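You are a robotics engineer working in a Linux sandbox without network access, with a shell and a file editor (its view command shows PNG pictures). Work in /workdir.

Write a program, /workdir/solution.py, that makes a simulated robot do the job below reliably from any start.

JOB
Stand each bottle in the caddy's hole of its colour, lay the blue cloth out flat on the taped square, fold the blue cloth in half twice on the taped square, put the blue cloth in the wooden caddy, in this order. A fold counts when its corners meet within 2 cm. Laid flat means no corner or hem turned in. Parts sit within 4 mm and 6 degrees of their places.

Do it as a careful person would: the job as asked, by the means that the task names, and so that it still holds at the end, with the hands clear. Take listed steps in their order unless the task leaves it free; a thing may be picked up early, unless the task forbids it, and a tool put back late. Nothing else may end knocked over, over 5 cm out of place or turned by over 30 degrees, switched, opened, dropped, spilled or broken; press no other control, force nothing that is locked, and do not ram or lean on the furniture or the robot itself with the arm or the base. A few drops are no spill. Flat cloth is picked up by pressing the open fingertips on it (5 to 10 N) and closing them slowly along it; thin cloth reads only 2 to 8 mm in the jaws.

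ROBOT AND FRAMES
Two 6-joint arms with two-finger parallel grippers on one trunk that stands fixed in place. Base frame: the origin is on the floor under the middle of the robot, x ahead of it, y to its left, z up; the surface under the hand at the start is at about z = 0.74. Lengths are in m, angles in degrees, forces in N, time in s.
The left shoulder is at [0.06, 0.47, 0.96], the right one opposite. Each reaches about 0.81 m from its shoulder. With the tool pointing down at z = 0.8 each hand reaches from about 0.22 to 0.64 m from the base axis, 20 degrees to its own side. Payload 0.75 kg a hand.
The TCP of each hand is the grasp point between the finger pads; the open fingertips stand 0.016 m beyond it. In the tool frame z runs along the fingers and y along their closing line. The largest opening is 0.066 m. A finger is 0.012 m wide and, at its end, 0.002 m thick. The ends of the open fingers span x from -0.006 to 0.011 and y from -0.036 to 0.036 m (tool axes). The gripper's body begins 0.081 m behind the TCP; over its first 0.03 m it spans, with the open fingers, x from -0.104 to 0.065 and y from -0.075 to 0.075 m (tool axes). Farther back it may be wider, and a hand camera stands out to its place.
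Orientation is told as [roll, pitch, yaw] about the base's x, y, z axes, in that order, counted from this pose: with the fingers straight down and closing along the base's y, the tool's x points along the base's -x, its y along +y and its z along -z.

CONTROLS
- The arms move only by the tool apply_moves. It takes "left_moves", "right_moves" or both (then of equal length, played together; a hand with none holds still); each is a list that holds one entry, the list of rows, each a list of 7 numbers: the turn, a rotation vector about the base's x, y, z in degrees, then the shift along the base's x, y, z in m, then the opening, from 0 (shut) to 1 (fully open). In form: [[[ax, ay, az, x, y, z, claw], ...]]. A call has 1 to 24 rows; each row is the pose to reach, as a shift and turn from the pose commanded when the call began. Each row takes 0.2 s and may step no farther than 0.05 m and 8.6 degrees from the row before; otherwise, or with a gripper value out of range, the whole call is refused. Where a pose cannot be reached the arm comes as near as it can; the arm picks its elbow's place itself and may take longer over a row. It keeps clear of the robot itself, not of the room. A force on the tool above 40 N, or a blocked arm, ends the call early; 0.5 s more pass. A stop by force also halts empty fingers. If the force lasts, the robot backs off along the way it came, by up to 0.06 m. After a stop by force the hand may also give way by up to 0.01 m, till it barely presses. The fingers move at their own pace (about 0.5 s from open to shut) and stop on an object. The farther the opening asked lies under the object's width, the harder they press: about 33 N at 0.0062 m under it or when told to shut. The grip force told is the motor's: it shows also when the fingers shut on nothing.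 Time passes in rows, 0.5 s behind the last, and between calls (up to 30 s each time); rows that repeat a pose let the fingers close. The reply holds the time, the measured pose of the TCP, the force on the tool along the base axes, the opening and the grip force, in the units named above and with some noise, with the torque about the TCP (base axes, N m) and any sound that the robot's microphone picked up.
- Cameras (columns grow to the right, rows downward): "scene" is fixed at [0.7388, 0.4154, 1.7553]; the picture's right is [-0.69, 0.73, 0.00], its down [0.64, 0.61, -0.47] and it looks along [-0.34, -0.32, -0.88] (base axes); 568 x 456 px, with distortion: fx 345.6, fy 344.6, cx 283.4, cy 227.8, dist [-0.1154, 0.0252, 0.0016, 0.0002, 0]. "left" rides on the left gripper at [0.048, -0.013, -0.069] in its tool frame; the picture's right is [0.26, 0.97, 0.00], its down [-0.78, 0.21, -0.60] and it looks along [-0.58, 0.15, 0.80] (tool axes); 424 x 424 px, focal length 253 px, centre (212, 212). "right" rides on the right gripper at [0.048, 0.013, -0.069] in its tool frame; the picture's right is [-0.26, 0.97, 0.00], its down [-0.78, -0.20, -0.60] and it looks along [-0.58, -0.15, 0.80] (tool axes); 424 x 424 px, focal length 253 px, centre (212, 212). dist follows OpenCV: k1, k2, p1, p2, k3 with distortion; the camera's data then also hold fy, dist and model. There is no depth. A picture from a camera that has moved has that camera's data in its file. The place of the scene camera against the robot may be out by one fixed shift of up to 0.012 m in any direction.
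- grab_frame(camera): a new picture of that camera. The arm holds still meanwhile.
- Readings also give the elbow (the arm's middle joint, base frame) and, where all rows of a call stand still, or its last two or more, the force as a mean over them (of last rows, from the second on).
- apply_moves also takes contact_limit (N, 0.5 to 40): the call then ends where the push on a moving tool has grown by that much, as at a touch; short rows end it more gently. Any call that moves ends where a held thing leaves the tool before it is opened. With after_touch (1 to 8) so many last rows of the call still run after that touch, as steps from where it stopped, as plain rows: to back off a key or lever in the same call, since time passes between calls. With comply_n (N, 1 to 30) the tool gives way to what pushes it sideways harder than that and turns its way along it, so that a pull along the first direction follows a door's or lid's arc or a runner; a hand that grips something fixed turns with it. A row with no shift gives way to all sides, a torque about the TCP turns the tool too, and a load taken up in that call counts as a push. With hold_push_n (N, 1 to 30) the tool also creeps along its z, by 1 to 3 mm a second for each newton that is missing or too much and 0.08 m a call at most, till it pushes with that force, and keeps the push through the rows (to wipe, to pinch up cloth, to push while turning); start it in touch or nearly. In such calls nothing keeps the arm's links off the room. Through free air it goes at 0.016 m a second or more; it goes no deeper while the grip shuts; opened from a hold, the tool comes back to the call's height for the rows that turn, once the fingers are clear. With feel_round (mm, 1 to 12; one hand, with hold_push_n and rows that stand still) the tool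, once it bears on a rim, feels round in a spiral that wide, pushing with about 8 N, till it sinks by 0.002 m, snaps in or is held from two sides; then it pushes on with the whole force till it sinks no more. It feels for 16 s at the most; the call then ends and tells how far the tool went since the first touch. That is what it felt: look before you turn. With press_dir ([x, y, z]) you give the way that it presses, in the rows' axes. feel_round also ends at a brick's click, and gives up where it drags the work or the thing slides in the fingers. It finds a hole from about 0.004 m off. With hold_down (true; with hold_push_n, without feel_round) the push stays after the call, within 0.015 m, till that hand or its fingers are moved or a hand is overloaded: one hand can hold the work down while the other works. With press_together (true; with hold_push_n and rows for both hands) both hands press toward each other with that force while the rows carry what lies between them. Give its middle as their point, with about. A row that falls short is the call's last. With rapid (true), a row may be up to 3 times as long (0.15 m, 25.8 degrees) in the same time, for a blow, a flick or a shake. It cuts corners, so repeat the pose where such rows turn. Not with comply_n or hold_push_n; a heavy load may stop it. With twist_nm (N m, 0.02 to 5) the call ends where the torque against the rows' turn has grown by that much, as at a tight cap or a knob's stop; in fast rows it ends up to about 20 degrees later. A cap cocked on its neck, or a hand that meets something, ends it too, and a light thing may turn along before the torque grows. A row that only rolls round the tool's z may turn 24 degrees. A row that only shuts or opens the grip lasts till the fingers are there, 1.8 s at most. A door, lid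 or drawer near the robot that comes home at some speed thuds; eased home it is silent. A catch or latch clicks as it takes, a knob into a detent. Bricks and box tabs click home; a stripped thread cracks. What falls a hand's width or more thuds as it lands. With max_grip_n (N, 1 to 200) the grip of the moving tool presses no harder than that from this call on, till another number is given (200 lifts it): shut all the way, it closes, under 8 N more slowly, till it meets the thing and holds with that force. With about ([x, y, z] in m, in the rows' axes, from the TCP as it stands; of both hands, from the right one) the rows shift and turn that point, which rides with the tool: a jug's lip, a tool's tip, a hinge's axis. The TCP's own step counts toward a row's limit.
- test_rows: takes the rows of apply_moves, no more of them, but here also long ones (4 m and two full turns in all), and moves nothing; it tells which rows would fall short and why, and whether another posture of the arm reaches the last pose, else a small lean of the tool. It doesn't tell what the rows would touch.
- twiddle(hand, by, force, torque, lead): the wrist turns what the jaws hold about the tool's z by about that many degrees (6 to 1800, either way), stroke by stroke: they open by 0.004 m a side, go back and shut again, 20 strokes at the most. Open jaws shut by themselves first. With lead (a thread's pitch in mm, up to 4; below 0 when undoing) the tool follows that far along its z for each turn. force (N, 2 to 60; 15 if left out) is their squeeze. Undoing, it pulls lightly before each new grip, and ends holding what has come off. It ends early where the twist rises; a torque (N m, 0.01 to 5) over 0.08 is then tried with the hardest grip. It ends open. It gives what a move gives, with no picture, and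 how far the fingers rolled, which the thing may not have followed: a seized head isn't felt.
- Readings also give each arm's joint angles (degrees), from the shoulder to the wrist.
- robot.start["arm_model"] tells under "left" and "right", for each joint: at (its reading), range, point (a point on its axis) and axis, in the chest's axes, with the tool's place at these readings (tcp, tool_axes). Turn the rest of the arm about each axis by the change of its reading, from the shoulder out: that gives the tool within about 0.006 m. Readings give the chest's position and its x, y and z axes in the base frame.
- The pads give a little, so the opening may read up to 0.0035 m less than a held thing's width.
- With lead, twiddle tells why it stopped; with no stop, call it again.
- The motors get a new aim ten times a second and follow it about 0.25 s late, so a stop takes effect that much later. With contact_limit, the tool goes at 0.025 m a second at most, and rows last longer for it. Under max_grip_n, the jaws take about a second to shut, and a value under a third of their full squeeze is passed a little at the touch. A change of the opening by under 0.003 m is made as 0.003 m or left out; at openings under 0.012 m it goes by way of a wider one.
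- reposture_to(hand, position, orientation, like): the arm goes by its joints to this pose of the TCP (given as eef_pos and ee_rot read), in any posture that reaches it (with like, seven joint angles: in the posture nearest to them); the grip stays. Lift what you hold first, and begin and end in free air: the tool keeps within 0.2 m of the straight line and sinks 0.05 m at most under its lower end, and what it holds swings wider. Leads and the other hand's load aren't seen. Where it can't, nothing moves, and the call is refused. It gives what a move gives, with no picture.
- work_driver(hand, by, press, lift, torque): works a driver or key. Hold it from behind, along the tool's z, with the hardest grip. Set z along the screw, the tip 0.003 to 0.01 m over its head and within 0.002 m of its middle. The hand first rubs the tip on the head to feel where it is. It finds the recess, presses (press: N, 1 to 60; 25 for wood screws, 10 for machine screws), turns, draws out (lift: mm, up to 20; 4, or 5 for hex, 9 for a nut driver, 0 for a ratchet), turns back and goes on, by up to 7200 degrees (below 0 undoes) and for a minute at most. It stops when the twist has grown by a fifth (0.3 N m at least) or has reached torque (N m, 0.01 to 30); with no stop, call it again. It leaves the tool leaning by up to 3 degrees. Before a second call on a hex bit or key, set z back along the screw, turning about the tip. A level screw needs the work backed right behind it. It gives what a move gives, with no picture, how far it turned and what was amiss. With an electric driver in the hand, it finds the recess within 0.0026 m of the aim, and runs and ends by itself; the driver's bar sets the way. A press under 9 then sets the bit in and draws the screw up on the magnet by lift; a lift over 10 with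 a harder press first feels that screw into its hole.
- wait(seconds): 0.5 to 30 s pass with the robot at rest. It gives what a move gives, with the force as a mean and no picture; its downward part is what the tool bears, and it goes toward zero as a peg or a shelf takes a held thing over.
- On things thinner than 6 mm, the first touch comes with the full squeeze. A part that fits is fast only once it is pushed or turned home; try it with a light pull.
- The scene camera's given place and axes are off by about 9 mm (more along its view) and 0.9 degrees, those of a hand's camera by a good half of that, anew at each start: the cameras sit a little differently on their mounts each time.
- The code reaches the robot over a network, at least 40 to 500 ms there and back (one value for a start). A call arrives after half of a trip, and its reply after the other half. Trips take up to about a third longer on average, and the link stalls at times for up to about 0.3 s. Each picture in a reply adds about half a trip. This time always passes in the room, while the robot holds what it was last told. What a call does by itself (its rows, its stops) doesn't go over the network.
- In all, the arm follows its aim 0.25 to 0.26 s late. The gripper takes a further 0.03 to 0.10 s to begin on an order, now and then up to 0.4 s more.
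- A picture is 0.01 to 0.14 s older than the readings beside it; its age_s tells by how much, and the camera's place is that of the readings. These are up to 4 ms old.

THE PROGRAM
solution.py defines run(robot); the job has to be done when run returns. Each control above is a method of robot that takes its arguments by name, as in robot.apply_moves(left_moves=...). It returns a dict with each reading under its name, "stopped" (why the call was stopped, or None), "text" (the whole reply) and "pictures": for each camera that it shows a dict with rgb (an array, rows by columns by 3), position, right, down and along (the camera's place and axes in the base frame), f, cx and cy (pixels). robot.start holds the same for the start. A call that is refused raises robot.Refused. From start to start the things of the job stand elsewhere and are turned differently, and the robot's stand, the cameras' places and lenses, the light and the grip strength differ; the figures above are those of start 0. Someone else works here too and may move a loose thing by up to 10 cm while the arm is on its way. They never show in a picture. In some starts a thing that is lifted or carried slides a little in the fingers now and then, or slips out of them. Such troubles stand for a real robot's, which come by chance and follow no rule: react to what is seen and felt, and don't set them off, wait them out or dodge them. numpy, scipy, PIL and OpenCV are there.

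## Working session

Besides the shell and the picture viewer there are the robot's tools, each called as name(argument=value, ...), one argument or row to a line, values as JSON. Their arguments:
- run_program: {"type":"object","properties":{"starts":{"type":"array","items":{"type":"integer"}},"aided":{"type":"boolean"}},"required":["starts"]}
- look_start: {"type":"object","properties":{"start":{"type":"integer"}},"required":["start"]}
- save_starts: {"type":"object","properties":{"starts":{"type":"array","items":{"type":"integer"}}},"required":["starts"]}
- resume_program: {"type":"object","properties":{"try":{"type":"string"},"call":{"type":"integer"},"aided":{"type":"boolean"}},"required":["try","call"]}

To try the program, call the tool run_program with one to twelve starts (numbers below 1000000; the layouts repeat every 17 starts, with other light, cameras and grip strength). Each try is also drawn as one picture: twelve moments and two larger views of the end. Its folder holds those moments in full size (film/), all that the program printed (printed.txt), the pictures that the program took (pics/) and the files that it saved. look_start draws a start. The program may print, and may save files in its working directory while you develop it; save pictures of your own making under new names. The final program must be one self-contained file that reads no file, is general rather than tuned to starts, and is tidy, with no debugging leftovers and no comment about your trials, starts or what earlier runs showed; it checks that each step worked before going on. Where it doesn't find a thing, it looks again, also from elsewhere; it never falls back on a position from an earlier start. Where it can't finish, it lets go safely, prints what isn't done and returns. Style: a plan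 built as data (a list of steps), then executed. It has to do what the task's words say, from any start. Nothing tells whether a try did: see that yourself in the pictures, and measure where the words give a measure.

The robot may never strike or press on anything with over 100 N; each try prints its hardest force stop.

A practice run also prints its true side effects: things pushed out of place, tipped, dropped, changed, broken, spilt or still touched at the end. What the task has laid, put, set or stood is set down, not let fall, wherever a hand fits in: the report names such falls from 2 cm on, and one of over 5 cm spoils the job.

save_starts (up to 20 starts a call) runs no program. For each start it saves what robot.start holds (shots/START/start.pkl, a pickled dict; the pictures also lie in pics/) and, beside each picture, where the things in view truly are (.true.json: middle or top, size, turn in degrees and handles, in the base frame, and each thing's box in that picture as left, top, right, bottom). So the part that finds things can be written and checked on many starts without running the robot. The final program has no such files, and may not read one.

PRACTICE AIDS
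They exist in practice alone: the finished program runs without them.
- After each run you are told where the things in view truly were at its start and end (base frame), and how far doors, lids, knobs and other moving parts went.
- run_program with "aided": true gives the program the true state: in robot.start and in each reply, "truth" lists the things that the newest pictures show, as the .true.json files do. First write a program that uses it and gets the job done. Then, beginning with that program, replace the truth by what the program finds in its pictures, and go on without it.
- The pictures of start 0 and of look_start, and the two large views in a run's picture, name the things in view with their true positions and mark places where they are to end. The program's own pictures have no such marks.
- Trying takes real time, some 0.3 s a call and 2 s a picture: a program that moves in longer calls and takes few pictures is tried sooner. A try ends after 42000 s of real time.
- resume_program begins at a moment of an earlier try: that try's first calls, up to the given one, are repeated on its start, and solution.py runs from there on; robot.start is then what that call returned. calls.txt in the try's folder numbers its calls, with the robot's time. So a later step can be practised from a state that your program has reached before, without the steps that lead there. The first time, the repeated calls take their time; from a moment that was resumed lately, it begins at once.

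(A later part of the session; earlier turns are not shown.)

```bash
cd /workdir; cat dev/m1_core.py
```

```text
from functools import cached_property
from itertools import combinations, permutations, product

import cv2
import numpy as np
from scipy.ndimage import gaussian_filter1d, uniform_filter1d
from scipy.optimize import least_squares, linear_sum_assignment
from scipy.spatial.transform import Rotation

cv2.setNumThreads(1)

HANDS = ("left", "right")
SIDE = {"left": 1, "right": -1}
OTHER = {"left": "right", "right": "left"}
TABLE = 0.74
UP = np.array([0.0, 0.0, 1.0])

# The gripper. Poses in this program are those of the point midway between the fingertips.
JAW = 0.066
TIP = np.array([0.004, 0.0, 0.016])
TIP_CORNERS = np.array([[x, y, 0.0158] for y in (-0.033, 0.033) for x in (0.009, -0.0014)])
POINTING_DOWN = np.diag([-1.0, 1.0, -1.0])

# The joints: dead band by friction and sag (degrees), stiffness (N m a degree).
JOINTS = [0, 1, 3, 4, 5, 6]
FRICTION = np.array([0.2, 1.05, 0.6, 0.15, 0.3, 0.3])
SAG = np.array([0.0, -1.1, 0.0, 0.0, -0.3, 0.0])
STIFFNESS = np.array([4.0, 4.0, 6.0, 3.0, 4.0, 2.0])

# The taped square: half the distance between the tapes' middles along x and y, and the tape's width.
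SQUARE_HALF = np.array([0.16, 0.18])
TAPE = 0.02


class Trouble(Exception):
    """A step cannot be finished."""


# ---------------------------------------------------------------- geometry

def unit(v):
    v = np.asarray(v, float)
    return v / (np.linalg.norm(v, axis=-1, keepdims=True) + 1e-12)


def dist(a, b):
    return float(np.linalg.norm(np.asarray(a, float) - b))


def at(xy, height=0.0):
    """The point that high above a place on the table."""
    xy = np.asarray(xy, float)[..., :2]
    return np.concatenate([xy, np.full(xy.shape[:-1] + (1,), TABLE + height)], -1)


def heading(v):
    return float(np.degrees(np.arctan2(v[1], v[0])))


def along(degrees):
    return np.array([np.cos(np.radians(degrees)), np.sin(np.radians(degrees))])


def wrap(degrees, period=360.0):
    return (degrees + period / 2) % period - period / 2


def exp_rot(vector):
    return Rotation.from_rotvec(vector).as_matrix()


def log_rot(matrix):
    return Rotation.from_matrix(matrix).as_rotvec()


def turn_between(a, b):
    return float(np.degrees(np.linalg.norm(log_rot(a @ b.T))))


def tool(yaw=0.0, lean=0.0, roll=0.0):
    """Fingers down and closing across the heading yaw, their tips swung forward by lean."""
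    return Rotation.from_euler("xyz", [roll, -lean, yaw], degrees=True).as_matrix() @ POINTING_DOWN


def swing_and_yaw(R):
    """A hand's axes as a tilt (a rotation vector) of the upright hand with some heading."""
    axis = np.cross(-UP, R[:, 2])
    swing = unit(axis) * np.arctan2(np.linalg.norm(axis), -R[2, 2])
    return swing, heading(exp_rot(-swing) @ R[:, 1]) - 90


# ---------------------------------------------------------------- cameras

class View:
    """A picture with its camera's place p and axes R."""

    def __init__(self, picture):
        self.rgb = np.ascontiguousarray(picture["rgb"][..., :3])
        self.p = np.array(picture["position"], float)
        axes = np.array([picture["right"], picture["down"], picture["along"]], float)
        self.R = Rotation.from_matrix(axes.T).as_matrix()
        self.focal = np.array([picture["f"], picture.get("fy", picture["f"])], float)
        self.centre = np.array([picture["cx"], picture["cy"]], float) - 0.5
        self.lens = None if picture.get("dist") is None else np.array(picture["dist"], float)
        self.log = np.log(cv2.GaussianBlur(self.rgb.astype(np.float32), (0, 0), 0.7) + 4)
        self.clear = np.ones(self.rgb.shape[:2], np.float32)

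    @cached_property
    def grey(self):
        """The colour of the bare table, as a logarithm."""
        pixels = np.stack(np.meshgrid(*[np.arange(2, size, 5.0) for size in self.rgb.shape[1::-1]]), -1).reshape(-1, 2)
        places, shades = self.hit(pixels), read_pixels(self.log, pixels)
        bare = ((read_pixels(self.clear, pixels) > 0.99) & (np.ptp(shades, axis=1) < 0.4)
                & (places[:, 0] > -SQUARE_HALF[0] - 0.03) & (np.linalg.norm(places - self.p * [1, 1, 0] - TABLE * UP, axis=1) < 0.4))
        return np.median(shades[bare], 0) if bare.sum() > 50 else np.full(3, np.median(shades))

    def project(self, points):
        local = (np.asarray(points, float) - self.p) @ self.R
        xy = local[..., :2] / np.maximum(local[..., 2:], 1e-3)
        if self.lens is not None:
            k1, k2, p1, p2, k3 = self.lens
            x, y = xy[..., 0], xy[..., 1]
            r2 = np.minimum(x * x + y * y, 2.0)
            k = 1 + r2 * (k1 + r2 * (k2 + r2 * k3))
            xy = np.stack([x * k + 2 * p1 * x * y + p2 * (r2 + 2 * x * x),
                           y * k + p1 * (r2 + 2 * y * y) + 2 * p2 * x * y], -1)
        return xy * self.focal + self.centre

    def rays(self, pixels):
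        xy = (np.asarray(pixels, float) - self.centre) / self.focal
        if self.lens is not None:
            xy = cv2.undistortPoints(xy.reshape(-1, 1, 2), np.eye(3), self.lens).reshape(xy.shape)
        return np.concatenate([xy, np.ones_like(xy[..., :1])], -1) @ self.R.T

    def hit(self, pixels, height=0.0):
        """Where the pixels' rays meet the level that high above the table."""
        rays = self.rays(pixels)
        return self.p + rays * ((TABLE + height - self.p[2]) / np.minimum(rays[..., 2:], -1e-3))

    def sample(self, image, points):
        """The image's values at points in space; zero outside it."""
        return read_pixels(image, self.project(points))


def read_pixels(image, pixels):
    flat = np.clip(pixels, -9, 9999).astype(np.float32).reshape(-1, 2)
    grid = np.resize(flat, (-(-len(flat) // 1024), 1024, 2))
    values = cv2.remap(image, grid, None, cv2.INTER_LINEAR).reshape((-1,) + image.shape[2:])
    return values[:len(flat)].reshape(pixels.shape[:-1] + image.shape[2:])


def edge_offsets(profiles, offsets):
    """Where each profile rises most steeply, and how steeply."""
    slope = np.maximum(gaussian_filter1d(profiles, 1.5, axis=-1, order=1, mode="nearest"), 0)
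    peak = slope.max(-1, keepdims=True)
    near = np.abs(np.arange(slope.shape[-1]) - slope.argmax(-1)[..., None]) <= 6
    weight = np.maximum(slope - 0.5 * peak, 0) * near + 1e-9
    return (weight * offsets).sum(-1) / weight.sum(-1), peak[..., 0]


def fit_line(points):
    """The line (nx, ny, c) with nx x + ny y + c = 0 through most of the points."""
    points = np.asarray(points, np.float32)
    dx, dy, x, y = cv2.fitLine(points, cv2.DIST_L1, 0, 1e-5, 1e-4).ravel().astype(float)
    return np.array([-dy, dx, dy * x - dx * y])


def crossing(a, b):
    point = np.cross(a, b)
    return point[:2] / (point[2] if abs(point[2]) > 1e-9 else 1e-9)


def find_fingertips(view, side, expected):
    """The four corners of the open fingertips in a hand camera's picture, or None."""
    grey = view.log.mean(2)
    corners = []
    for finger, edge_headings in enumerate(((174, 118), (29, 78))):
        first, second = expected[2 * finger:2 * finger + 2]
        before, after = (along(h) * [side, 1] * 40 for h in edge_headings)
        outline = np.array([first + before, first, second, second + after])
        ways = unit(np.diff(outline, axis=0))
        outward = ways[:, ::-1] * [1, -1] * side * (1 - 2 * finger)
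        shares = np.linspace(0.2, 0.8, 12)[:, None]
        spots = outline[:-1, None] + np.diff(outline, axis=0)[:, None] * shares
        shifts = np.stack(np.meshgrid(*[np.arange(-40, 41, 1.5)] * 2), -1).reshape(-1, 1, 1, 2)
        contrast = (read_pixels(grey, spots + shifts + 3 * outward[:, None])
                    - read_pixels(grey, spots + shifts - 3 * outward[:, None]))
        score = np.clip(contrast, -0.6, 0.6).mean((1, 2))
        if score.max() < 0.25:
            return None
        spots = spots + shifts[score.argmax()]
        offsets = np.arange(-5, 5.1, 0.4)
        across = read_pixels(np.exp(grey), spots[:, :, None] + offsets[:, None] * outward[:, None, None])
        edges = spots + edge_offsets(across, offsets)[0][..., None] * outward[:, None]
        lines = [fit_line(edge) for edge in edges]
        corners += [crossing(lines[0], lines[1]), crossing(lines[1], lines[2])]
    return np.array(corners)


def tape_likeness(view):
    """Per pixel: how yellow, how bright, whether seen."""
    warm = (view.log[..., 0] + view.log[..., 1]) / 2
    return np.dstack([warm - view.log[..., 2], warm, view.clear])


def band_score(middle, one_side, other_side):
    """Above 0.4 where a band is brighter and yellower than the like ground on both its sides."""
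    rise = np.minimum(middle - one_side, middle - other_side)
    unlike = np.abs(one_side - other_side)
    score = np.minimum(rise[..., 0] / 0.15, rise[..., 1] / 0.2) - unlike[..., 1] - 2 * unlike[..., 0]
    return np.where(np.minimum(one_side[..., 2], other_side[..., 2]) > 0.99, score, -1.0)


def square_sides(step):
    """For each side of the square: the axis across it, its sign, and points along its middle."""
    for axis in (0, 1):
        for sign in (-1, 1):
            run = np.arange(0.025 - SQUARE_HALF[1 - axis], SQUARE_HALF[1 - axis] - 0.024, step)
            points = np.zeros((len(run), 2))
            points[:, axis], points[:, 1 - axis] = sign * SQUARE_HALF[axis], run
            yield axis, sign, points


def search_square(view):
    """The centre and heading of the taped square wherever it shows best in a view, or None."""
    cell = 0.004
    xs, ys = np.arange(0.0, 1.0, cell), np.arange(-0.6, 0.6, cell)
    plan = cv2.blur(view.sample(tape_likeness(view), at(np.stack(np.meshgrid(xs, ys, indexing="ij"), -1))), (2, 2))
    bands = [band_score(plan, np.roll(plan, 5, a), np.roll(plan, -5, a)) > 0.4 for a in (0, 1)]
    bands = [cv2.GaussianBlur(b.astype(np.float32), (0, 0), 2) for b in bands]
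    best = (0.35, None)
    for yaw in np.arange(-24, 25, 2.0):
        votes = 0
        for axis, _, points in square_sides(0.02):
            shifts = np.round(points @ [along(yaw), along(yaw + 90)] / cell).astype(int)
            votes = votes + np.sqrt(np.mean([np.roll(bands[axis], -s, (0, 1)) for s in shifts], 0)) / 4
        i, j = np.unravel_index(votes.argmax(), votes.shape)
        if votes[i, j] > best[0]:
            best = (votes[i, j], (np.array([xs[i], ys[j]]), yaw))
    return best[1]


def tape_edges(view, features, reach):
    """Rows (u, v, axis, coordinate): pixels on the tape's edges and where they belong."""
    offsets = np.arange(-reach - TAPE, reach + TAPE, 0.001)
    width, flank = 20, 16
    rows = []
    for axis, sign, points in square_sides(0.008):
        across = np.eye(2)[axis]
        strips = view.sample(features, at(points[:, None] + offsets[:, None] * across))
        ground = uniform_filter1d(strips, 6, axis=1)
        score = band_score(uniform_filter1d(strips, 12, axis=1), np.roll(ground, flank, 1), np.roll(ground, -flank, 1))
        score[:, :width] = score[:, -width:] = -1
        for i in np.flatnonzero(score.max(1) > 0.4):
            for edge in (-1, 1):
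                span = score[i].argmax() + edge * np.arange(flank, 2, -1)
                offset = edge_offsets(strips[i, span, :2].sum(1), offsets[span])[0]
                pixel = view.project(at(points[i] + offset * across))
                rows.append([*pixel, axis, sign * SQUARE_HALF[axis] + edge * TAPE / 2])
    return np.array(rows).reshape(-1, 4)


def register(view, shift_doubt, turn_doubt):
    """Corrects the view's camera pose by the tape; gives the fit's information matrix, or None."""
    p, R = view.p, view.R
    features = tape_likeness(view)
    doubt = np.repeat([shift_doubt, turn_doubt], 3)
    change = np.zeros(6)
    stages = ((0.05, 0.008), (0.025, 0.003), (0.008, 0.001))

    def misfit(x, rows, scale):
        view.p, view.R = p + x[:3], exp_rot(x[3:]) @ R
        errors = view.hit(rows[:, :2])[np.arange(len(rows)), rows[:, 2].astype(int)] - rows[:, 3]
        return np.r_[errors, x / doubt * scale]

    for reach, scale in stages[0 if turn_doubt > 0.03 else 1:]:
        rows = tape_edges(view, features, reach)
        if len(rows) < 30:
            view.p, view.R = p, R
            return None
        fit = least_squares(misfit, change, loss="cauchy", f_scale=scale, args=(rows, scale))
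        change = fit.x
        good = np.abs(misfit(change, rows, scale)[:-6]) < 0.002
    if good.mean() < 0.8:
        view.p, view.R = p, R
        return None
    slopes = fit.jac[:-6][good] / 0.0015
    return slopes.T @ slopes


# ---------------------------------------------------------------- arms

class Calibration:
    """What the pictures tell of the robot's stand and of each arm's errors.

    Positions in this program are told from the middle of the taped square, x away from the robot.
    """

    # Joint offsets (6), a shift of the whole arm (3), shift (3) and turn (3) of the camera on its mount.
    ARM_DOUBT = np.r_[np.radians([1.2, 0.6, 0.8, 3.0, 2.5, 2.5]), 0.005, 0.005, 0.003, [0.004] * 3, [0.006] * 3]

    def __init__(self):
        doubt = np.r_[self.ARM_DOUBT, self.ARM_DOUBT, 0.04, 0.04, 0.07]
        self.errors, self.evidence, self.information = np.zeros(33), np.zeros(33), np.diag(doubt ** -2.0)
        self.rough_stand = np.zeros(3)

    def stand(self):
        """The place and axes of the robot's base."""
        x, y, yaw = self.rough_stand + self.errors[30:]
        return np.array([x, y, 0.0]), exp_rot(yaw * UP)

    def state(self):
        return self.errors, self.evidence, self.information

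    def take(self, misfit, weight):
        """Takes in a measurement whose misfit depends on the errors."""
        evidence, information = self.evidence, self.information
        for _ in range(3):
            errors, base = self.errors, misfit()
            slopes = []
            for step in np.eye(33) * 1e-5:
                self.errors = errors + step
                slopes.append((misfit() - base) / 1e-5)
            slopes = np.array(slopes)
            self.information = information + slopes @ weight @ slopes.T
            self.evidence = evidence + slopes @ weight @ (errors @ slopes - base)
            self.errors = np.linalg.solve(self.information, self.evidence)


class Arm:
    """One arm: its kinematics and what it was last told."""

    def __init__(self, name, start, calibration):
        self.name, self.side, self.calibration = name, SIDE[name], calibration
        self.share = slice(0, 15) if name == "left" else slice(15, 30)
        model = start["arm_model"][name]
        origin, axes = np.array(start["chest position"]), np.array(start["chest axes"])
        self.zero = np.array(model["at"])[JOINTS]
        self.limits = np.array(model["range"])[JOINTS].T
        self.pivots = origin + np.array(model["point"])[JOINTS] @ axes
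        self.axes = unit(np.array(model["axis"])[JOINTS] @ axes)
        self.home = (origin + np.array(model["tcp"]) @ axes,
                     Rotation.from_matrix((np.array(model["tool_axes"]) @ axes).T).as_matrix())
        self.mount_known = False
        self.q = self.zero.copy()
        self.read(start)
        view = View(start["pictures"][name])
        p, R = self.forward(self.q)[:2]
        self.mount = ((view.p - p) @ R, R.T @ view.R)
        self.claw = min(1.0, self.opening / JAW)
        self.resume()

    @property
    def errors(self):
        return self.calibration.errors[self.share]

    @property
    def shoulder(self):
        origin, axes = self.calibration.stand()
        return origin + axes @ self.pivots[1]

    def forward(self, q):
        """The TCP's place, axes and Jacobian as the motors tell them."""
        turns = exp_rot(self.axes * np.radians(q - self.zero)[:, None])
        R, shift, pivots, axes = np.eye(3), np.zeros(3), [], []
        for turn, pivot, axis in zip(turns, self.pivots, self.axes):
            pivots.append(R @ pivot + shift)
            axes.append(R @ axis)
            R = R @ turn
            shift = pivots[-1] - R @ pivot
        p = R @ self.home[0] + shift
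        return p, R @ self.home[1], np.vstack([np.cross(axes, p - np.array(pivots)).T, np.array(axes).T])

    def inverse(self, p, R, q):
        """Joint angles near q for that TCP pose, and by how much they miss it."""
        weight = np.array([1, 1, 1, 0.2, 0.2, 0.2])
        for _ in range(40):
            p_now, R_now, jacobian = self.forward(q)
            miss = np.r_[p - p_now, log_rot(R @ R_now.T)] * weight
            if np.linalg.norm(miss) < 1e-4:
                break
            jacobian = jacobian * weight[:, None]
            step = np.degrees(np.linalg.solve(jacobian.T @ jacobian + 2e-5 * np.eye(6), jacobian.T @ miss))
            q = np.clip(q + step * min(1.0, 15 / np.abs(step).max()), *self.limits)
        return q, float(np.linalg.norm(miss))

    def true_tcp(self, q):
        p, R = self.forward(q + np.degrees(self.errors[:6]))[:2]
        origin, axes = self.calibration.stand()
        return origin + axes @ (p + self.errors[6:9]), axes @ R

    def pose(self, q=None):
        """Where the fingertips truly are."""
        p, R = self.true_tcp(self.q if q is None else q)
        return p + R @ TIP, R

    def solve(self, p, R, q=None):
        """The motor readings that bring the fingertips to that pose, and by how much they miss it."""
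        if q is None:
            facing = self.facing(p)
            q = np.array([-self.side * facing, 30, 75, 0, 70, self.side * wrap(swing_and_yaw(R)[1] - facing)])
        offsets = np.degrees(self.errors[:6])
        origin, axes = self.calibration.stand()
        q, miss = self.inverse((p - R @ TIP - origin) @ axes - self.errors[6:9], axes.T @ R, q + offsets)
        return q - offsets, miss

    def facing(self, p):
        return heading(np.asarray(p)[:2] - self.shoulder[:2])

    def yaw_of(self, p, R):
        """The hand's heading, counted so that it never passes the wrist's end."""
        return self.facing(p) + wrap(swing_and_yaw(R)[1] - self.facing(p))

    def reaches(self, p, R, spare=1.0):
        """Whether the pose is reached clear of the joints' ends and of the stretched postures."""
        q, miss = self.solve(p, R)
        margin = np.array([5, 4, 14, 5, 4, 8]) * spare
        return miss < 0.001 and q[4] > 12 and (q > self.limits[0] + margin).all() and (q < self.limits[1] - margin).all()

    def least_lean(self, p, yaw, leans=range(0, 56, 5)):
        return next((lean for lean in leans if self.reaches(p, tool(yaw, lean))), None)

    def read(self, reply):
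        turn = Rotation.from_euler("xyz", reply[self.name + "_ee_rot"], degrees=True).as_matrix()
        rounded = np.array(reply[self.name + "_joint angles"])[JOINTS]
        q, miss = self.inverse(np.array(reply[self.name + "_eef_pos"]), turn @ POINTING_DOWN, rounded)
        self.q = q if np.abs(q - rounded).max() < 1.0 else rounded
        self.opening = reply[self.name + "_opening"]
        self.force = np.array(reply[self.name + "_force"])

    def resume(self):
        """Takes the present posture as the one that was asked for."""
        self.wanted, self.drag, self.push = self.q.copy(), np.zeros(6), np.zeros(3)
        self.told = self.forward(self.q + SAG)[:2]
        self.aim, self.gain = self.pose(), 0.7

    def order(self, p, R, push):
        """The TCP pose to command for a fingertip pose, allowing for sag, friction and a push."""
        q = self.solve(p, R, self.wanted)[0]
        self.drag = np.clip(self.drag + (q - self.wanted) / FRICTION, -1, 1)
        self.wanted, self.aim, self.push = q, (p, R), push
        give = self.forward(q)[2][:3].T @ push / STIFFNESS
        return self.forward(np.clip(q + SAG + FRICTION * self.drag + give, *(self.limits + [[0.5], [-0.5]])))[:2]

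    def learn_offset(self):
        """In free air, what the arm is off by shows where its command truly lies."""
        gain, self.gain = self.gain, max(0.35, 0.8 * self.gain)
        (p, R), (p_wanted, R_wanted) = self.forward(self.q)[:2], self.forward(self.wanted)[:2]
        self.told = (self.told[0] + gain * (p - p_wanted), exp_rot(gain * log_rot(R @ R_wanted.T)) @ self.told[1])

    def camera(self, q):
        p, R = self.true_tcp(q)
        return p + R @ (self.mount[0] + self.errors[9:12]), R @ exp_rot(self.errors[12:]) @ self.mount[1]

    def posture_of(self, view):
        R = view.R @ self.mount[1].T
        return self.inverse(view.p - R @ self.mount[0], R, self.q)[0]

    def tips_in_picture(self, view, points=TIP_CORNERS):
        local = (points * [1, self.side, 1] - self.mount[0] - self.errors[9:12]) @ exp_rot(self.errors[12:]) @ self.mount[1]
        return local[:, :2] / local[:, 2:] * view.focal + view.centre


def between(a, b, shares, turn=None):
    """Waypoints (p, R, claw, push) on the straight way from a to b; the hand turns the short way or by turn."""
    (swing, yaw), (last_swing, last_yaw) = swing_and_yaw(a[1]), swing_and_yaw(b[1])
    turn = wrap(last_yaw - yaw) if turn is None else turn
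    return [(a[0] + (b[0] - a[0]) * s, exp_rot(swing + (last_swing - swing) * s) @ tool(yaw + turn * s),
             a[2] + (b[2] - a[2]) * s, a[3] + (b[3] - a[3]) * s) for s in shares]


def to(p=None, R=None, claw=None, press=0.0):
    """A goal for one hand; what is left out stays as it is. press: its push on the table, in N."""
    return None if p is None else np.asarray(p, float), R, claw, -press * UP


def leg(step=0.042, rows=1, **goals):
    """A straight stretch for the named hands, in at least that many rows of at most that step."""
    return goals, step, rows


class Rig:
    """The robot with both its arms and its cameras."""

    def __init__(self, robot):
        self.robot = robot
        self.calibration = Calibration()
        self.arms = {hand: Arm(hand, robot.start, self.calibration) for hand in HANDS}
        self.square_found = False
        self.scene_pose = None

    def route(self, legs):
        hands = [hand for hand in HANDS if any(hand in goals for goals, _, _ in legs)]
        now = {h: (*self.arms[h].aim, self.arms[h].claw, self.arms[h].push) for h in hands}
        paths = {h: [] for h in hands}
        for goals, step, rows in legs:
            ends = {h: tuple(old if new is None else new for old, new in zip(now[h], goals.get(h, now[h])))
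                    for h in hands}
            turns = {h: self.arms[h].yaw_of(*ends[h][:2]) - self.arms[h].yaw_of(*now[h][:2]) for h in hands}
            for h in hands:
                angle = max(abs(turns[h]), turn_between(ends[h][1], now[h][1]))
                rows = max(rows, dist(ends[h][0], now[h][0]) / step, angle / 7.4)
            rows = int(np.ceil(rows))
            for h in hands:
                paths[h] += between(now[h], ends[h], np.arange(1, rows + 1) / rows, turns[h])
            now = ends
        return paths

    def commands(self, paths):
        """Rows {hand: (p, R, claw, 0)} of commanded poses, none farther apart than a row may step."""
        rows = [{h: (*self.arms[h].told, self.arms[h].claw, 0) for h in paths}]
        for waypoints in zip(*paths.values()):
            last = rows[-1]
            row = {h: (*self.arms[h].order(p, R, push), claw, 0) for h, (p, R, claw, push) in zip(paths, waypoints)}
            parts = max(max(dist(row[h][0], last[h][0]) / 0.0495, turn_between(row[h][1], last[h][1]) / 8.55) for h in row)
            parts = max(1, int(np.ceil(parts)))
            pieces = {h: between(last[h], row[h], np.arange(1, parts + 1) / parts) for h in row}
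            rows += [{h: pieces[h][k] for h in row} for k in range(parts)]
        return rows[1:]

    def move(self, *legs, free=True, **options):
        """Plays the legs; tells whether they ran to their end. free: the hands end in free air."""
        paths = self.route(legs)
        rows = self.commands(paths)
        for first in range(0, len(rows), 24):
            part = rows[first:first + 24]
            moves = {}
            for hand in paths:
                p0, R0 = self.arms[hand].told
                moves[hand + "_moves"] = [[[*np.degrees(log_rot(R @ R0.T)).tolist(), *(p - p0).tolist(),
                                            float(np.clip(claw, 0, 1))] for p, R, claw, _ in (row[hand] for row in part)]]
            reply = self.robot.apply_moves(**moves, **options)
            for arm in self.arms.values():
                arm.read(reply)
            for hand in paths:
                p, R, self.arms[hand].claw, _ = part[-1][hand]
                self.arms[hand].told = (p, R)
            if reply["stopped"]:
                for hand in paths:
                    self.arms[hand].resume()
                return False
        for hand in paths:
            if free and not self.arms[hand].push.any():
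                self.arms[hand].learn_offset()
        return True

    def settle(self, hands, tolerance=0.002, upright=0.004):
        """Works off what the hands still miss their aim by."""
        for _ in range(3):
            misses = {h: self.arms[h].pose()[0] - self.arms[h].aim[0] for h in hands}
            off = [h for h, miss in misses.items() if np.hypot(*miss[:2]) > tolerance or abs(miss[2]) > upright]
            if not off:
                return
            self.move(leg(**{h: to() for h in off}))

    def look(self, camera):
        """A new picture, its camera's pose corrected as well as is known."""
        view = View(self.robot.grab_frame(camera=camera)["pictures"][camera])
        if camera == "scene":
            origin, axes = self.calibration.stand()
            view.p, view.R = self.scene_pose or (origin + axes @ view.p, axes @ view.R)
            if not self.scene_pose and self.square_found and register(view, 0.03, 0.04) is not None:
                self.scene_pose = view.p, view.R
            return view
        arm = self.arms[camera]
        q = arm.posture_of(view)
        if not arm.mount_known and arm.opening > JAW - 0.001:
            self.calibrate_mount(arm, view)
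        view.clear = self.clear_of_fingers(arm, view)
        view.p, view.R = arm.camera(q)
        if self.square_found:
            self.calibrate_arm(arm, view, q)
        else:
            self.find_square(arm, view, q)
        for each in self.arms.values():
            each.aim = each.pose(each.wanted)
        view.tool = arm.pose(q)
        return view

    def find_square(self, arm, view, q):
        found = search_square(view)
        if found:
            centre, yaw = found
            self.calibration.rough_stand = np.array([-centre @ along(yaw), -centre @ along(yaw + 90), -np.radians(yaw)])
            view.p, view.R = arm.camera(q)
            self.square_found = self.calibrate_arm(arm, view, q)
            if not self.square_found:
                self.calibration.rough_stand = np.zeros(3)

    def calibrate_mount(self, arm, view):
        """The open fingertips in the picture tell how the camera sits on the hand."""
        tips = find_fingertips(view, arm.side, arm.tips_in_picture(view))
        if tips is None:
            return
        fit, before = self.calibration, self.calibration.state()
        fit.take(lambda: (arm.tips_in_picture(view) - tips).ravel(), np.eye(8))
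        arm.mount_known = np.abs(arm.tips_in_picture(view) - tips).max() < 2.5
        if not arm.mount_known:
            fit.errors, fit.evidence, fit.information = before

    def calibrate_arm(self, arm, view, q):
        """The tape in the picture tells where the hand truly is; gives whether it showed well enough."""
        doubt = np.diag(np.linalg.inv(self.calibration.information))[arm.share]
        information = register(view, *((0.02, 0.08) if doubt[3:5].sum() > np.radians(1.5) ** 2 else (0.004, 0.012)))
        if information is None:
            return False
        scatter = np.diag(np.repeat([0.0007, 0.002], 3) ** 2)

        def misfit():
            p, R = arm.camera(q)
            return np.r_[p - view.p, log_rot(R @ view.R.T)]

        self.calibration.take(misfit, information @ np.linalg.inv(np.eye(6) + scatter @ information))
        trust = np.linalg.inv(scatter)
        change = np.linalg.solve(information + trust, trust @ misfit())
        view.p, view.R = view.p + change[:3], exp_rot(change[3:]) @ view.R
        return True

    @staticmethod
    def clear_of_fingers(arm, view):
        """One where the hand's own fingers do not hide the view."""
        clear = np.ones(view.rgb.shape[:2], np.float32)
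        for sign in (-1, 1):
            inner = arm.opening / 2 - 0.001
            section = [(0.011, 0.003, 0.017), (-0.003, 0.003, 0.017), (0.021, 0.022, -0.024), (-0.016, 0.02, -0.06)]
            points = np.array([[x, sign * (inner + y), z] for x, thick, z in section for y in (0, thick)]
                              + [[0.024, sign * (inner + 0.05), -0.03], [-0.016, sign * (inner + 0.05), -0.06]])
            hull = cv2.convexHull(np.round(arm.tips_in_picture(view, points)).astype(np.int32))
            cv2.fillConvexPoly(clear, hull, 0)
        return clear
```

```bash
cd /workdir; cat dev/m2_see_bottles.py; cat dev/m4_cloth.py; cat dev/devlog.py; cat dev/x0.py; cat dev/e6.py; cat dev/mock.py; cat dev/dl.py; cat dev/build.py
```

```text
# ---------------------------------------------------------------- seeing the bottles and the caddy

COLOURS = ("white", "violet", "teal", "black")
BOTTLE_RADIUS, SHOULDER = 0.017, 0.066
CAP_RADIUS, CAP_FOOT, CAP_TOP, BOTTLE_HEIGHT = 0.0105, 0.074, 0.086, 0.108
RIM, CADDY_FLOOR = 0.032, 0.005
RING_RADIUS, HOLE_PITCH = 0.0235, 0.0557
TRAY_OFFSET, TRAY_HALF = 0.1105, np.array([0.0845, 0.113])
COMPASS = np.array([along(angle) for angle in range(0, 360, 15)])


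def grid(centre, reach, step):
    run = np.arange(-reach, reach + step / 2, step)
    return np.asarray(centre, float)[:2] + np.stack(np.meshgrid(run, run, indexing="ij"), -1).reshape(-1, 2)


def peaks(places, scores, least, apart):
    """The best scoring places, no two of them nearer than apart."""
    found, scores = [], scores.copy()
    while scores.max() > least and len(found) < 12:
        found.append(places[scores.argmax()])
        scores[np.linalg.norm(places - found[-1], axis=1) < apart] = -9
    return found


def climb(score, place, steps):
    """The place near by that scores best, and its score."""
    for step in steps:
        places = grid(place, 3 * step, step)
        scores = score(places)
        place = places[scores.argmax()]
    return place, scores.max()


def colour_misfits(shade):
    """How unlike each of COLOURS a shade is, given as its logarithm against white."""
    red, green, blue = shade
    tint = np.array([(red + blue) / 2 - green, blue - red])
    light = np.mean(shade)
    return np.array([np.hypot(*tint) + max(0.0, -0.45 - light),
                     2 * max(0.0, 0.25 - tint[0]) + max(0.0, 0.05 - tint[1]),
                     2 * max(0.0, tint[0] + 0.15) + max(0.0, 0.3 - tint[1]),
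                     np.hypot(*tint) + max(0.0, light + 1.0)])


def drum_outline(view, places, radius, low, high):
    """Points on the outline of upright drums as the camera sees them, and their outward directions."""
    away = unit(places - view.p[:2])[:, None]
    ways = COMPASS[:, :1] * away + COMPASS[:, 1:] * away[..., ::-1] * [-1, 1]
    top = ((places[:, None] - view.p[:2]) * ways).sum(-1) + radius > 0
    shares = np.linspace(0.1, 0.9, 4)
    ways = np.concatenate([ways, np.repeat(ways[:, [6, 18]], len(shares), 1)], 1)
    heights = np.concatenate([top, np.broadcast_to(np.tile(shares, 2), (len(places), 2 * len(shares)))], 1)
    points = at(places[:, None] + radius * ways)
    points[..., 2] += low + (high - low) * heights
    return points, np.concatenate([ways, 0 * ways[..., :1]], -1)


def edge_strength(view, points, ways, gap, full):
    """Summed over the seen points: the contrast across an outline, 1 where it reaches full; and their number."""
    image = np.dstack([view.log, view.clear])
    inner, outer = view.sample(image, points - gap * ways), view.sample(image, points + gap * ways)
    seen = np.minimum(inner[..., 3], outer[..., 3]) > 0.99
    return (np.tanh(np.abs(inner - outer)[..., :3].max(-1) / full) * seen).sum(-1), seen.sum(-1)


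def bottle_score(views, places, floor=0.0, gap=0.002, full=0.25):
    """From 0 to 1: how well the views show a bottle standing at each of the places."""
    edges, counted, bright, caps = 0, 0, 0, 0
    for view in views:
        points, ways = drum_outline(view, places, BOTTLE_RADIUS, floor if floor < 0.001 else RIM, floor + SHOULDER)
        strength, seen = edge_strength(view, points, ways, gap, full)
        edges, counted = edges + strength, counted + seen
        cap = view.sample(np.dstack([view.log.min(2), view.clear]), at(places[:, None] + 0.007 * COMPASS[::3], floor + CAP_TOP))
        seen = cap[..., 1] > 0.99
        bright = bright + (np.clip((cap[..., 0] - view.grey.min()) / 0.25, -1, 1) * seen).sum(-1)
        caps = caps + seen.sum(-1)
    return (edges / (counted + 6) + bright / (caps + 1)) / 2


def bottle_shade(views, place, floor=0.0):
    """The colour of a bottle's body against that of its white cap."""
    shades = []
    for view in views:
        image = np.dstack([view.log, view.clear])
        cap = view.sample(image, at(place + 0.007 * COMPASS, floor + CAP_TOP))
        facing = COMPASS[COMPASS @ unit(view.p[:2] - place) > 0.3]
        body = view.sample(image, at(place + 0.015 * facing, floor + SHOULDER + 0.001))
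        cap, body = cap[cap[:, 3] > 0.99], body[body[:, 3] > 0.99]
        if len(cap) > 8 and len(body) > 4:
            shades.append(np.median(body, 0)[:3] - np.median(cap, 0)[:3])
    return np.median(shades, 0) if shades else None


def find_bottles(views, centre, reach, floor=0.0):
    """Colour: place, for the bottles that the views show standing near the centre."""
    places = grid(centre, reach, 0.004)
    rough = np.concatenate([bottle_score(views, part, floor, 0.004) for part in np.array_split(places, 1 + len(places) // 2000)])
    rated = []
    for place in peaks(places, rough, 0.5, 0.025):
        place, _ = climb(lambda near: bottle_score(views, near, floor, 0.0012, 0.6), place, (0.0015, 0.0004))
        score, shade = bottle_score(views, place[None], floor)[0], bottle_shade(views, place, floor)
        if shade is not None:
            misfits = colour_misfits(shade)
            rated.append((score - misfits.min() / 2, COLOURS[misfits.argmin()], place))
    found = {}
    for score, colour, place in sorted(rated, key=lambda entry: -entry[0]):
        if score > 0.6 and colour not in found and all(dist(place, other) > 0.03 for other in found.values()):
            found[colour] = place
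    return found


def ring_score(views, places, gap=0.002, full=0.2):
    """From 0 to 1: how well the views show a ring with bare wood around it at each of the places."""
    total, counted = 0, 0
    for view in views:
        image = np.dstack([view.log[..., 0] - view.log[..., 2], view.clear])
        inner, outer = (view.sample(image, at(places[..., None, :] + (RING_RADIUS + s) * COMPASS, RIM)) for s in (-gap, gap))
        seen = np.minimum(inner[..., 1], outer[..., 1]) > 0.99
        total = total + (np.tanh((outer[..., 0] - inner[..., 0]) / full) * seen).sum(-1)
        counted = counted + seen.sum(-1)
    return total / (counted + 4)


class Caddy:
    """The caddy by the middle of its row of holes, the heading from there to its tray, and the holes' colours."""

    def __init__(self, middle, yaw, colours=None):
        self.middle, self.yaw, self.colours = middle, yaw, colours
        self.row = (np.arange(4)[:, None] - 1.5) * HOLE_PITCH * along(yaw + 90)
        self.holes = middle + self.row
        self.tray = middle + TRAY_OFFSET * along(yaw)

    def hole(self, colour):
        return self.holes[self.colours.index(colour)]

    def score(self, views, middles=None, gap=0.002, full=0.2):
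        middles = self.middle[None] if middles is None else middles
        return np.sort(ring_score(views, middles[:, None] + self.row, gap, full), 1)[:, 1:].mean(1)

    def refined(self, views, steps=(0.0012, 0.0003), turns=(-0.6, -0.3, 0, 0.3, 0.6)):
        fits = []
        for yaw in self.yaw + np.array(turns):
            turned = Caddy(self.middle, yaw)
            fits.append((*climb(lambda near: turned.score(views, near, 0.001, 0.6), self.middle, steps), yaw))
        middle, _, yaw = max(fits, key=lambda fit: fit[1])
        return Caddy(middle, yaw, self.colours)

    def read_colours(self, views):
        shades = np.zeros((4, 3))
        for k, hole in enumerate(self.holes):
            ring = np.concatenate([view.sample(np.dstack([view.log - view.grey - 0.3, view.clear]),
                                               at(hole + (RING_RADIUS - 0.0025) * COMPASS, RIM)) for view in views])
            if (ring[:, 3] > 0.99).any():
                shades[k] = np.median(ring[ring[:, 3] > 0.99, :3], 0)
        misfits = np.array([colour_misfits(shade) for shade in shades])
        self.colours = [COLOURS[k] for k in linear_sum_assignment(misfits)[1]]


def find_caddy(views, centre, reach):
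    """The caddy, if the views show its rings near the centre."""
    places = grid(centre, reach, 0.003)
    rough = np.concatenate([ring_score(views, part, 0.003) for part in np.array_split(places, 1 + len(places) // 4000)])
    rings = [climb(lambda near: ring_score(views, near), ring, (0.001,))[0] for ring in peaks(places, rough, 0.35, 0.03)]
    guesses = []
    for first, second in permutations(rings, 2):
        steps = round(dist(first, second) / HOLE_PITCH)
        if 1 <= steps <= 3 and abs(dist(first, second) - steps * HOLE_PITCH) < 0.005:
            guesses += [Caddy(first + (1.5 - k) * HOLE_PITCH * unit(second - first), heading(second - first) - 90)
                        for k in range(4 - steps)]

    def rating(caddy):
        tray = np.concatenate([view.sample(view.log[..., 0] - view.log[..., 2] - view.grey[0] + view.grey[2],
                                           at(grid(caddy.tray, 0.06, 0.02), CADDY_FLOOR)) for view in views])
        return ring_score(views, caddy.holes).mean() + 0.3 * np.mean(tray > 0.25)

    caddy = max(guesses, key=rating, default=None)
    if caddy is None or caddy.score(views)[0] < 0.4:
        return None
    return caddy.refined(views, turns=np.arange(-1.5, 1.6, 0.5)).refined(views, (0.0003,))
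# ---------------------------------------------------------------- seeing the cloth

CELL = 0.002
CORNER_OF_PLAN = np.array([-0.3, -0.56])
PLAN = CORNER_OF_PLAN + CELL * np.stack(np.meshgrid(np.arange(380), np.arange(560), indexing="ij"), -1)


def blueness(view):
    """Per pixel: about 1 on the cloth, 0 on the table."""
    return view.log[..., 2] - view.log[..., 0]


def cloth_plan(view):
    blue = view.sample(blueness(view), at(PLAN, 0.002))
    seen = view.sample(view.clear, at(PLAN, 0.002)) > 0.99
    mask = (blue > 0.5) & seen
    n, labels, stats, _ = cv2.connectedComponentsWithStats(mask.astype(np.uint8))
    return (labels == 1 + stats[1:, 4].argmax()) if n > 1 else mask, seen


# ---------------------------------------------------------------- handling the cloth

def in_air(arm, p, yaw, tilt=0):
    """The hand's axes at p for that heading, tilted outward just as far as its reach needs."""
    across = np.r_[along(arm.facing(p) - 90), 0]
    for angle in range(tilt, 61, 5):
        R = exp_rot(across * np.radians(angle)) @ tool(yaw)
        if arm.reaches(p, R):
            return R
    raise Trouble(f"out of reach {arm.name} {p} {yaw}")


def nearest_yaw(arm, p, yaw):
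    """Of the two headings that close along the same line, the one nearer to the arm's own."""
    return arm.facing(p) + wrap(yaw - arm.facing(p), 180)
# ---------------------------------------------------------------- development harness (not in the final program)
import os, pickle, re, time, traceback
np.set_printoptions(suppress=True, linewidth=200, precision=4)
START = int((re.findall(r"start(\d+)", os.getcwd()) or [0])[-1])
OUT = open("out.txt", "w") if "runs" in os.getcwd() else None
SPY = None

def say(*a):
    print(f"[{SPY.n} t={SPY.t}]" if SPY else "", *a, file=OUT, flush=True)

class Spy:
    def __init__(self, robot):
        global SPY
        SPY = self
        self.robot, self.start, self.Refused = robot, robot.start, robot.Refused
        self.n, self.t, self.truth, self.log, self.calls, self.tag = 0, 0, robot.start.get("truth"), [], [], ""
        self.last, self.origin, self.known, self.rig = robot.start, np.array([0.432, 0, 0]), {}, None
        self.note(robot.start)
    def note(self, r):
        if "left_eef_pos" in r: self.last, self.t = r, r["t"]
        for x in r.get("truth") or []:
            self.known[x["name"] + (" top" if "top" in x else "")] = x
            if x["name"] == "taped square": self.origin = np.array([*x["top"][:2], 0])
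    def __getattr__(self, name):
        def call(**k):
            r = getattr(self.robot, name)(**k)
            self.n += 1
            self.note(r)
            self.calls.append((name, k, {a: b for a, b in r.items() if a != "pictures"}))
            if r.get("stopped"): say("STOPPED", r["stopped"])
            extra = [l for l in r.get("text", "").split("\n") if name != "grab_frame" and l and not l.startswith(("t:", "left_", "right_", "chest", "left joints", "right joints"))]
            if extra: say("   ", extra)
            return r
        return call
    def cloth(self):
        c = self.known.get("blue cloth")
        return None if c is None else np.array(c["own_corners"]) - self.origin
    def save(self):
        pickle.dump(self.log, open("log.pkl", "wb"))
        pickle.dump(dict(start=self.start, calls=self.calls), open("calls.pkl", "wb"))

_look = Rig.look
def logged_look(self, camera, tag=""):
    view = _look(self, camera)
    if SPY:
        SPY.rig = self
        state = {k: v for k, v in view.__dict__.items() if k in ("p", "R", "focal", "centre", "lens", "tool")}
        SPY.log.append(dict(n=SPY.n, t=SPY.t, cam=camera, tag=tag or SPY.tag, jpg=cv2.imencode(".png", view.rgb)[1], view=state, clear=np.packbits(view.clear > 0.5),
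                            truth=dict(SPY.known), origin=SPY.origin, hands={h: (*a.pose(), a.opening) for h, a in self.arms.items()}))
    return view
Rig.look = logged_look

def show(rig, tag, *hands):
    for h in hands or HANDS:
        a = rig.arms[h]; p, R = a.pose()
        say(tag, h, "p", p, "miss mm", np.round((p - a.aim[0]) * 1000, 1), "deg", round(turn_between(R, a.aim[1]), 1), "F", a.force, "op", a.opening)

def harness(body):
    def run(robot):
        spy = Spy(robot)
        t = time.time()
        try:
            body(spy)
        except Exception:
            say(traceback.format_exc()); print("EXCEPTION")
        finally:
            say("real seconds", round(time.time() - t)); spy.save()
    return run
# shared experiment helpers
def park(hand):
    return to([-0.15, SIDE[hand] * 0.37, 1.05], tool(-SIDE[hand] * 45, 0), 1.0)

def survey(rig, tag, hands=HANDS):
    rig.move(leg(**{h: to([-0.125, SIDE[h] * 0.16, 1.08], tool(-SIDE[h] * 50), 1.0) for h in hands}), leg(rows=2, **{h: to() for h in hands}))
    return [rig.look(h, tag + h[0]) for h in hands]

def calibrate(rig):
    rig.look("left"); rig.look("right")
    rig.move(leg(left=to([0.0, 0.2, 1.0], tool(-90)), right=to([0.0, -0.2, 1.0], tool(90))), leg(left=to(), right=to()))
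    rig.look("left"); rig.look("right"); rig.look("scene")

def pinch_pose(arm, xy, yaws):
    best = None
    for yaw in yaws:
        for lean in range(0, 46, 5):
            if all(arm.reaches(at(xy, h), tool(yaw, lean)) for h in (0, 0.07)):
                cost = lean + 0.1 * abs(wrap(yaw - arm.facing(xy)))
                if best is None or cost < best[0]: best = (cost, yaw, lean)
                break
    return best

def pinch(rig, hand, xy, R, claw=1.0, force=7.0, rows=7, tag="", aside=True):
    first = {hand: to(at(xy, 0.1), R, claw)}
    if aside: first[OTHER[hand]] = park(OTHER[hand])
    rig.move(leg(**first), leg(0.03, **{hand: to(at(xy, 0.02))}), leg(0.01, **{hand: to(at(xy, 0.002))}), leg(rows=2, **{hand: to(press=force - 1)}), leg(**{hand: to(press=force - 1)}))
    show(rig, "pressed", hand); rig.look(hand, tag + "down")
    rig.move(leg(rows=rows, **{hand: to(claw=0.0, press=force + 1)}), leg(rows=2, **{hand: to(press=force)}), free=False)
    show(rig, "shut", hand)
    rig.move(leg(0.015, rows=2, **{hand: to(at(xy, 0.05))}))
    show(rig, "lifted", hand); rig.look(hand, tag + "up")

def lay(rig, hand, E, d, yaw, length, extra=0.04, tag="", watch=True):
    arm, other = rig.arms[hand], OTHER[hand]
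    a, b, c = at(E - d * extra, length + 0.03), at(E + d * (length - extra), 0.03), at(E + d * length, 0.012)
    p = arm.aim[0]; up = np.r_[(p[:2] + a[:2]) / 2, a[2]]
    spot = np.array([-0.17, SIDE[other] * 0.36, 0.95])
    goals = {hand: to(a, in_air(arm, a, yaw))}
    if watch: goals[other] = to([-0.05, SIDE[other] * 0.33, 0.95], tool(heading(a[:2] - [-0.05, SIDE[other] * 0.33]), 32))
    rig.move(leg(**{hand: to(up, in_air(arm, up, swing_and_yaw(arm.aim[1])[1]))}), leg(**goals), leg(rows=4, **{hand: to()}))
    if watch: rig.look(other, tag + "hang")
    rig.look("scene", tag + "scene"); say("hanging", np.round((SPY.cloth() - arm.pose()[0]) * 1000).astype(int).tolist())
    length = min(length, max(0.05, (arm.pose()[0] - SPY.cloth())[:, 2].max()))
    m, b, c = at(E - d * extra, length + 0.005), at(E + d * (length - extra), 0.03), at(E + d * length, 0.012)
    rig.move(leg(**{hand: to(m, in_air(arm, m, yaw))}), leg(0.03, **{hand: to(b, in_air(arm, b, yaw)), other: park(other)}), leg(0.02, **{hand: to(c, in_air(arm, c, yaw))}),
             leg(**{hand: to(claw=0.7)}), leg(**{hand: to(c + 0.1 * UP)}))

def exposed(views, C):
    """truth corners that show on the outline: (k, way, angle)"""
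    plans = [cloth_plan(v) for v in views]
    mask = np.all([m | ~s for m, s in plans], 0) & np.any([m for m, s in plans], 0)
    out = []
    for k in range(4):
        near = mask & (np.linalg.norm(PLAN - C[k, :2], axis=-1) < 0.035)
        angle = near.sum() * CELL ** 2 / (np.pi * 0.035 ** 2) * 360
        if angle > 20: out.append((k, unit(PLAN[near].mean(0) - C[k, :2]), angle))
    return out

def fetch_heap(rig, robot):
    L = rig.arms["left"]
    c = (np.array(robot.known["blue cloth"]["centre"]) - robot.origin)[:2]
    _, yaw, lean = pinch_pose(L, c, [L.facing(c)])
    rig.move(leg(left=to(at(c, 0.18), tool(yaw, lean)), right=park("right")))
    pinch(rig, "left", c, tool(yaw, lean), 1.0, 2.0, 3, "heap")
    lay(rig, "left", np.array([-0.1, -0.02]), along(45), -45, 0.2, 0.03, "heap", watch=False)
@harness
def run(robot):
    rig = Rig(robot); V = START % 17
    calibrate(rig); fetch_heap(rig, robot)
    for cycle in range(7):
        tag = f"c{cycle}"
        views = survey(rig, tag); C = robot.cloth()
        say("CYCLE", cycle, "open", robot.known["blue cloth"]["lies_open"], np.round((C - at([0, 0])) * 1000).astype(int).tolist())
        if cycle == 6: break
        kind = (V + cycle // 3) % 4
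        claw, inset, turn = [(1.0, 0.04, 0), (0.65, 0.028, 0), (0.7, 0.033, 90), (0.8, 0.014, 90)][kind]
        options = []
        for k, way, angle in exposed(views, C):
            xy = C[k, :2] + way * inset
            for hand in HANDS:
                pose = pinch_pose(rig.arms[hand], xy, [heading(way) + turn, heading(way) + turn + 180])
                if pose: options.append((abs(angle - 90) + pose[0] * 0.5 + 1500 * (C[k, 2] - TABLE), k, hand, xy, way, angle, pose))
        if not options:
            xy = C[:, :2].mean(0); hand = "left" if xy[1] > 0 else "right"
            options = [(0, -1, hand, xy, along(0), 0, pinch_pose(rig.arms[hand], xy, [rig.arms[hand].facing(xy)]))]
        _, k, hand, xy, way, angle, (_, yaw, lean) = min(options, key=lambda o: o[0])
        arm = rig.arms[hand]
        pinch(rig, hand, xy, tool(yaw, lean), claw, 7.0, 7 if V % 2 else 4, tag)
        E, d = (np.array([-0.1, -0.02]), along(40)) if hand == "left" else (np.array([-0.1, 0.04]), along(-35))
        for phi in ([180, 0, 90][cycle % 3], [0, 90, -90][cycle % 3], 45):
            face = wrap(yaw + heading(d) + phi - heading(way))
            if all(abs(wrap(face - arm.facing(p))) < 155 for p in (E - 0.04 * d, E + 0.32 * d)): break
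        say("TRIAL", cycle, hand, "corner", k, "angle", round(angle), "z", round(C[k, 2] - TABLE, 3), "kind", kind, "lean", lean, "phi", phi, "opening", arm.opening)
        try: lay(rig, hand, E, d, face, 0.32, 0.04, tag)
        except Trouble as e: say("TROUBLE", e); rig.move(leg(**{hand: to(claw=1.0)}))
"""dry run of solution.py on a kinematic stand-in: catches exceptions, refused rows and unreachable poses"""
import sys,pickle,os,json,copy
import numpy as np
os.chdir('/workdir/tmp')
g={}; exec(compile(open('/workdir/solution.py').read(),'solution.py','exec'),g)
def main(run,st):
    d=pickle.load(open(f'/workdir/runs/{int(run):03d}_start{st}/calls.pkl','rb')); start=d['start']
    truths=[r['truth'] for n,k,r in d['calls'] if r.get('truth')]
    arms={h:g['Arm'](h,start,g['Calibration']()) for h in g['HANDS']}
    from scipy.spatial.transform import Rotation as Ro
    class Mock:
        class Refused(Exception): pass
        def __init__(s): s.start=start; s.t=0; s.cmd={h:a.told for h,a in arms.items()}; s.claw={h:1 for h in arms}; s.k=0
        def reply(s,text=''):
            r=dict(t=round(s.t,1),stopped=None,text=text)
            for h,a in arms.items():
                p,R=a.forward(a.q)[:2]
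                r.update({h+'_eef_pos':p,h+'_ee_rot':Ro.from_matrix(R@g['POINTING_DOWN']).as_euler('xyz',degrees=True),h+'_joint angles':np.insert(a.q,2,0),h+'_opening':max(0.002,s.claw[h]*0.066),h+'_force':[0,0,0],h+'_grip_force':0})
            return r
        def apply_moves(s,**k):
            text=''
            for h,a in arms.items():
                if h+'_moves' not in k: continue
                rows=np.array(k[h+'_moves'][0]); assert len(rows)<=24; p0,R0=s.cmd[h]; p1,R1=p0,R0; n=len(rows)
                for row in rows:
                    p,R=p0+row[3:6],g['exp_rot'](np.radians(row[:3]))@R0
                    f=3 if k.get('rapid') else 1
                    assert g['dist'](p,p1)<=0.05*f and g['turn_between'](R,R1)<=8.6*f; p1,R1=p,R
                    q,m=a.inverse(p,R,a.q+g['SAG']); a.q=q-g['SAG']
                    if m>0.003: text=f'{h} out of reach {p} {q.round()}'
                s.cmd[h]=p,R; s.claw[h]=row[6]
            s.t+=0.2*n+0.7; return s.reply(text)
        def wait(s,seconds): s.t+=seconds; return s.reply()
        def grab_frame(s,camera):
            s.k+=1; pic=dict(start['pictures'][camera])
            if camera!='scene':
                a=arms[camera]; p,R=a.forward(a.q)[:2]; Rc=R@a.mount[1]
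                pic.update(position=p+R@a.mount[0],right=Rc[:,0],down=Rc[:,1],along=Rc[:,2])
                v=g['View'](pic); uv=np.stack(np.meshgrid(np.arange(424.),np.arange(424.)),-1); P=v.hit(uv)
                if s.k>2:
                    im=np.full((424,424,3),120,np.uint8); x,y=np.abs(P[...,0]-0.432),np.abs(P[...,1])
                    im[(x<.17)&(y<.19)&((x>.15)|(y>.17))]=(220,215,170)
                    C=np.array([x for x in truths[-1] if x['name']=='blue cloth'][0]['own_corners'])
                    g['cv2'].fillConvexPoly(im,g['cv2'].convexHull(np.clip(v.project(C),-999,999).astype(np.int32)),(40,80,140)); pic['rgb']=im
            return dict(pictures={camera:pic},truth=truths[-1] if s.k>6 else truths[0],text='')
    g['run'](Mock())
main(*sys.argv[1:])
"""offline helpers: load logged views, make sheets"""
import pickle,sys,glob,os
os.chdir('/workdir/dev')
for _p in sorted(glob.glob('m[0-9]_*.py')): exec(compile(open(_p).read(),_p,'exec'))
from sheet import sheet
np.set_printoptions(suppress=True,linewidth=200,precision=4)
def load(run,start): return pickle.load(open(f'/workdir/runs/{int(run):03d}_start{start}/log.pkl','rb'))
def starts(run): return sorted(int(d.split('start')[-1]) for d in glob.glob(f'/workdir/runs/{int(run):03d}_start*'))
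def view_of(e):
    v=View.__new__(View); v.__dict__.update(e['view']); v.rgb=cv2.imdecode(e['jpg'],1)
    v.log=np.log(cv2.GaussianBlur(v.rgb.astype(np.float32),(0,0),0.7)+4)
    v.clear=np.unpackbits(e['clear'])[:v.rgb.shape[0]*v.rgb.shape[1]].reshape(v.rgb.shape[:2]).astype(np.float32); return v
def corners(e):
    c=e['truth'].get('blue cloth'); return None if c is None else np.array(c['own_corners'])-e['origin']
def plan_image(v,half=0.26,cell=0.0013,centre=(0,0),h=0.003):
    g=np.arange(half,-half,-cell); P=at(np.stack(np.meshgrid(g+centre[0],g+centre[1],indexing='ij'),-1),h)
    return v.sample(v.rgb,P), (lambda p:(int((half+centre[1]-p[1])/cell),int((half+centre[0]-p[0])/cell)))
def draw(e,mode='raw',label='',marks=True):
    v=view_of(e); c=corners(e)
    if mode=='plan':
        im,px=plan_image(v); pts=[] if c is None else [px(v.hit(v.project(p),0.003)) for p in c]
    else:
        im=v.rgb; pts=[] if c is None else [tuple(int(x) for x in np.clip(v.project(p),-999,999)) for p in c]
    im=np.ascontiguousarray(im[...,::-1])
    if marks:
        for i,p in enumerate(pts): cv2.circle(im,p,3,[(0,0,255),(0,255,0),(0,255,255),(255,0,255)][i],1)
    if mode=='raw' and e['cam']!='scene': im=np.ascontiguousarray(im[::-1,::-1]) if False else im
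    if mode=='zoom' and c is not None:
        m=np.mean(pts,0).astype(int); r=90 if e['cam']=='scene' else 150
        im=cv2.resize(cv2.getRectSubPix(im,(2*r,2*r),(float(m[0]),float(m[1]))),(400,400),interpolation=cv2.INTER_CUBIC)
    cv2.putText(im,f"{label} {e['n']} {e['tag']}",(4,22),0,0.7,(0,0,255),2); return im
def save(ims,cols,size,name='sheet'): cv2.imwrite(f'/workdir/tmp/{name}.png',sheet(ims,cols,size))
if __name__=='__main__':
    # dl.py RUN starts|all tag[:mode],tag[:mode] cols size
    run=sys.argv[1]; ss=starts(run) if sys.argv[2]=='all' else sys.argv[2].split(','); ims=[]
    for s in ss:
        L=load(run,s)
        for t in sys.argv[3].split(','):
            t,_,mode=t.partition(':'); es=[e for e in L if t=='all' or e['tag']==t or (t.endswith('*') and e['tag'].startswith(t[:-1]))]
            ims+=[draw(e,mode or 'raw',f's{s}') for e in es] or [np.zeros((9,9,3),np.uint8)]
    save(ims,int(sys.argv[4]),int(sys.argv[5]))
import sys,glob,os,shutil
os.chdir('/workdir/dev')
parts=sorted(glob.glob('m[0-9]_*.py'))
if sys.argv[1:] and sys.argv[1]!='final': parts+=['devlog.py']+sys.argv[1:]
src='\n\n'.join(open(p).read().rstrip('\n')+'\n' for p in parts)
compile(src,'solution.py','exec')
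open('../solution.py','w').write(src); print(parts,len(src.split('\n')),'lines')
```

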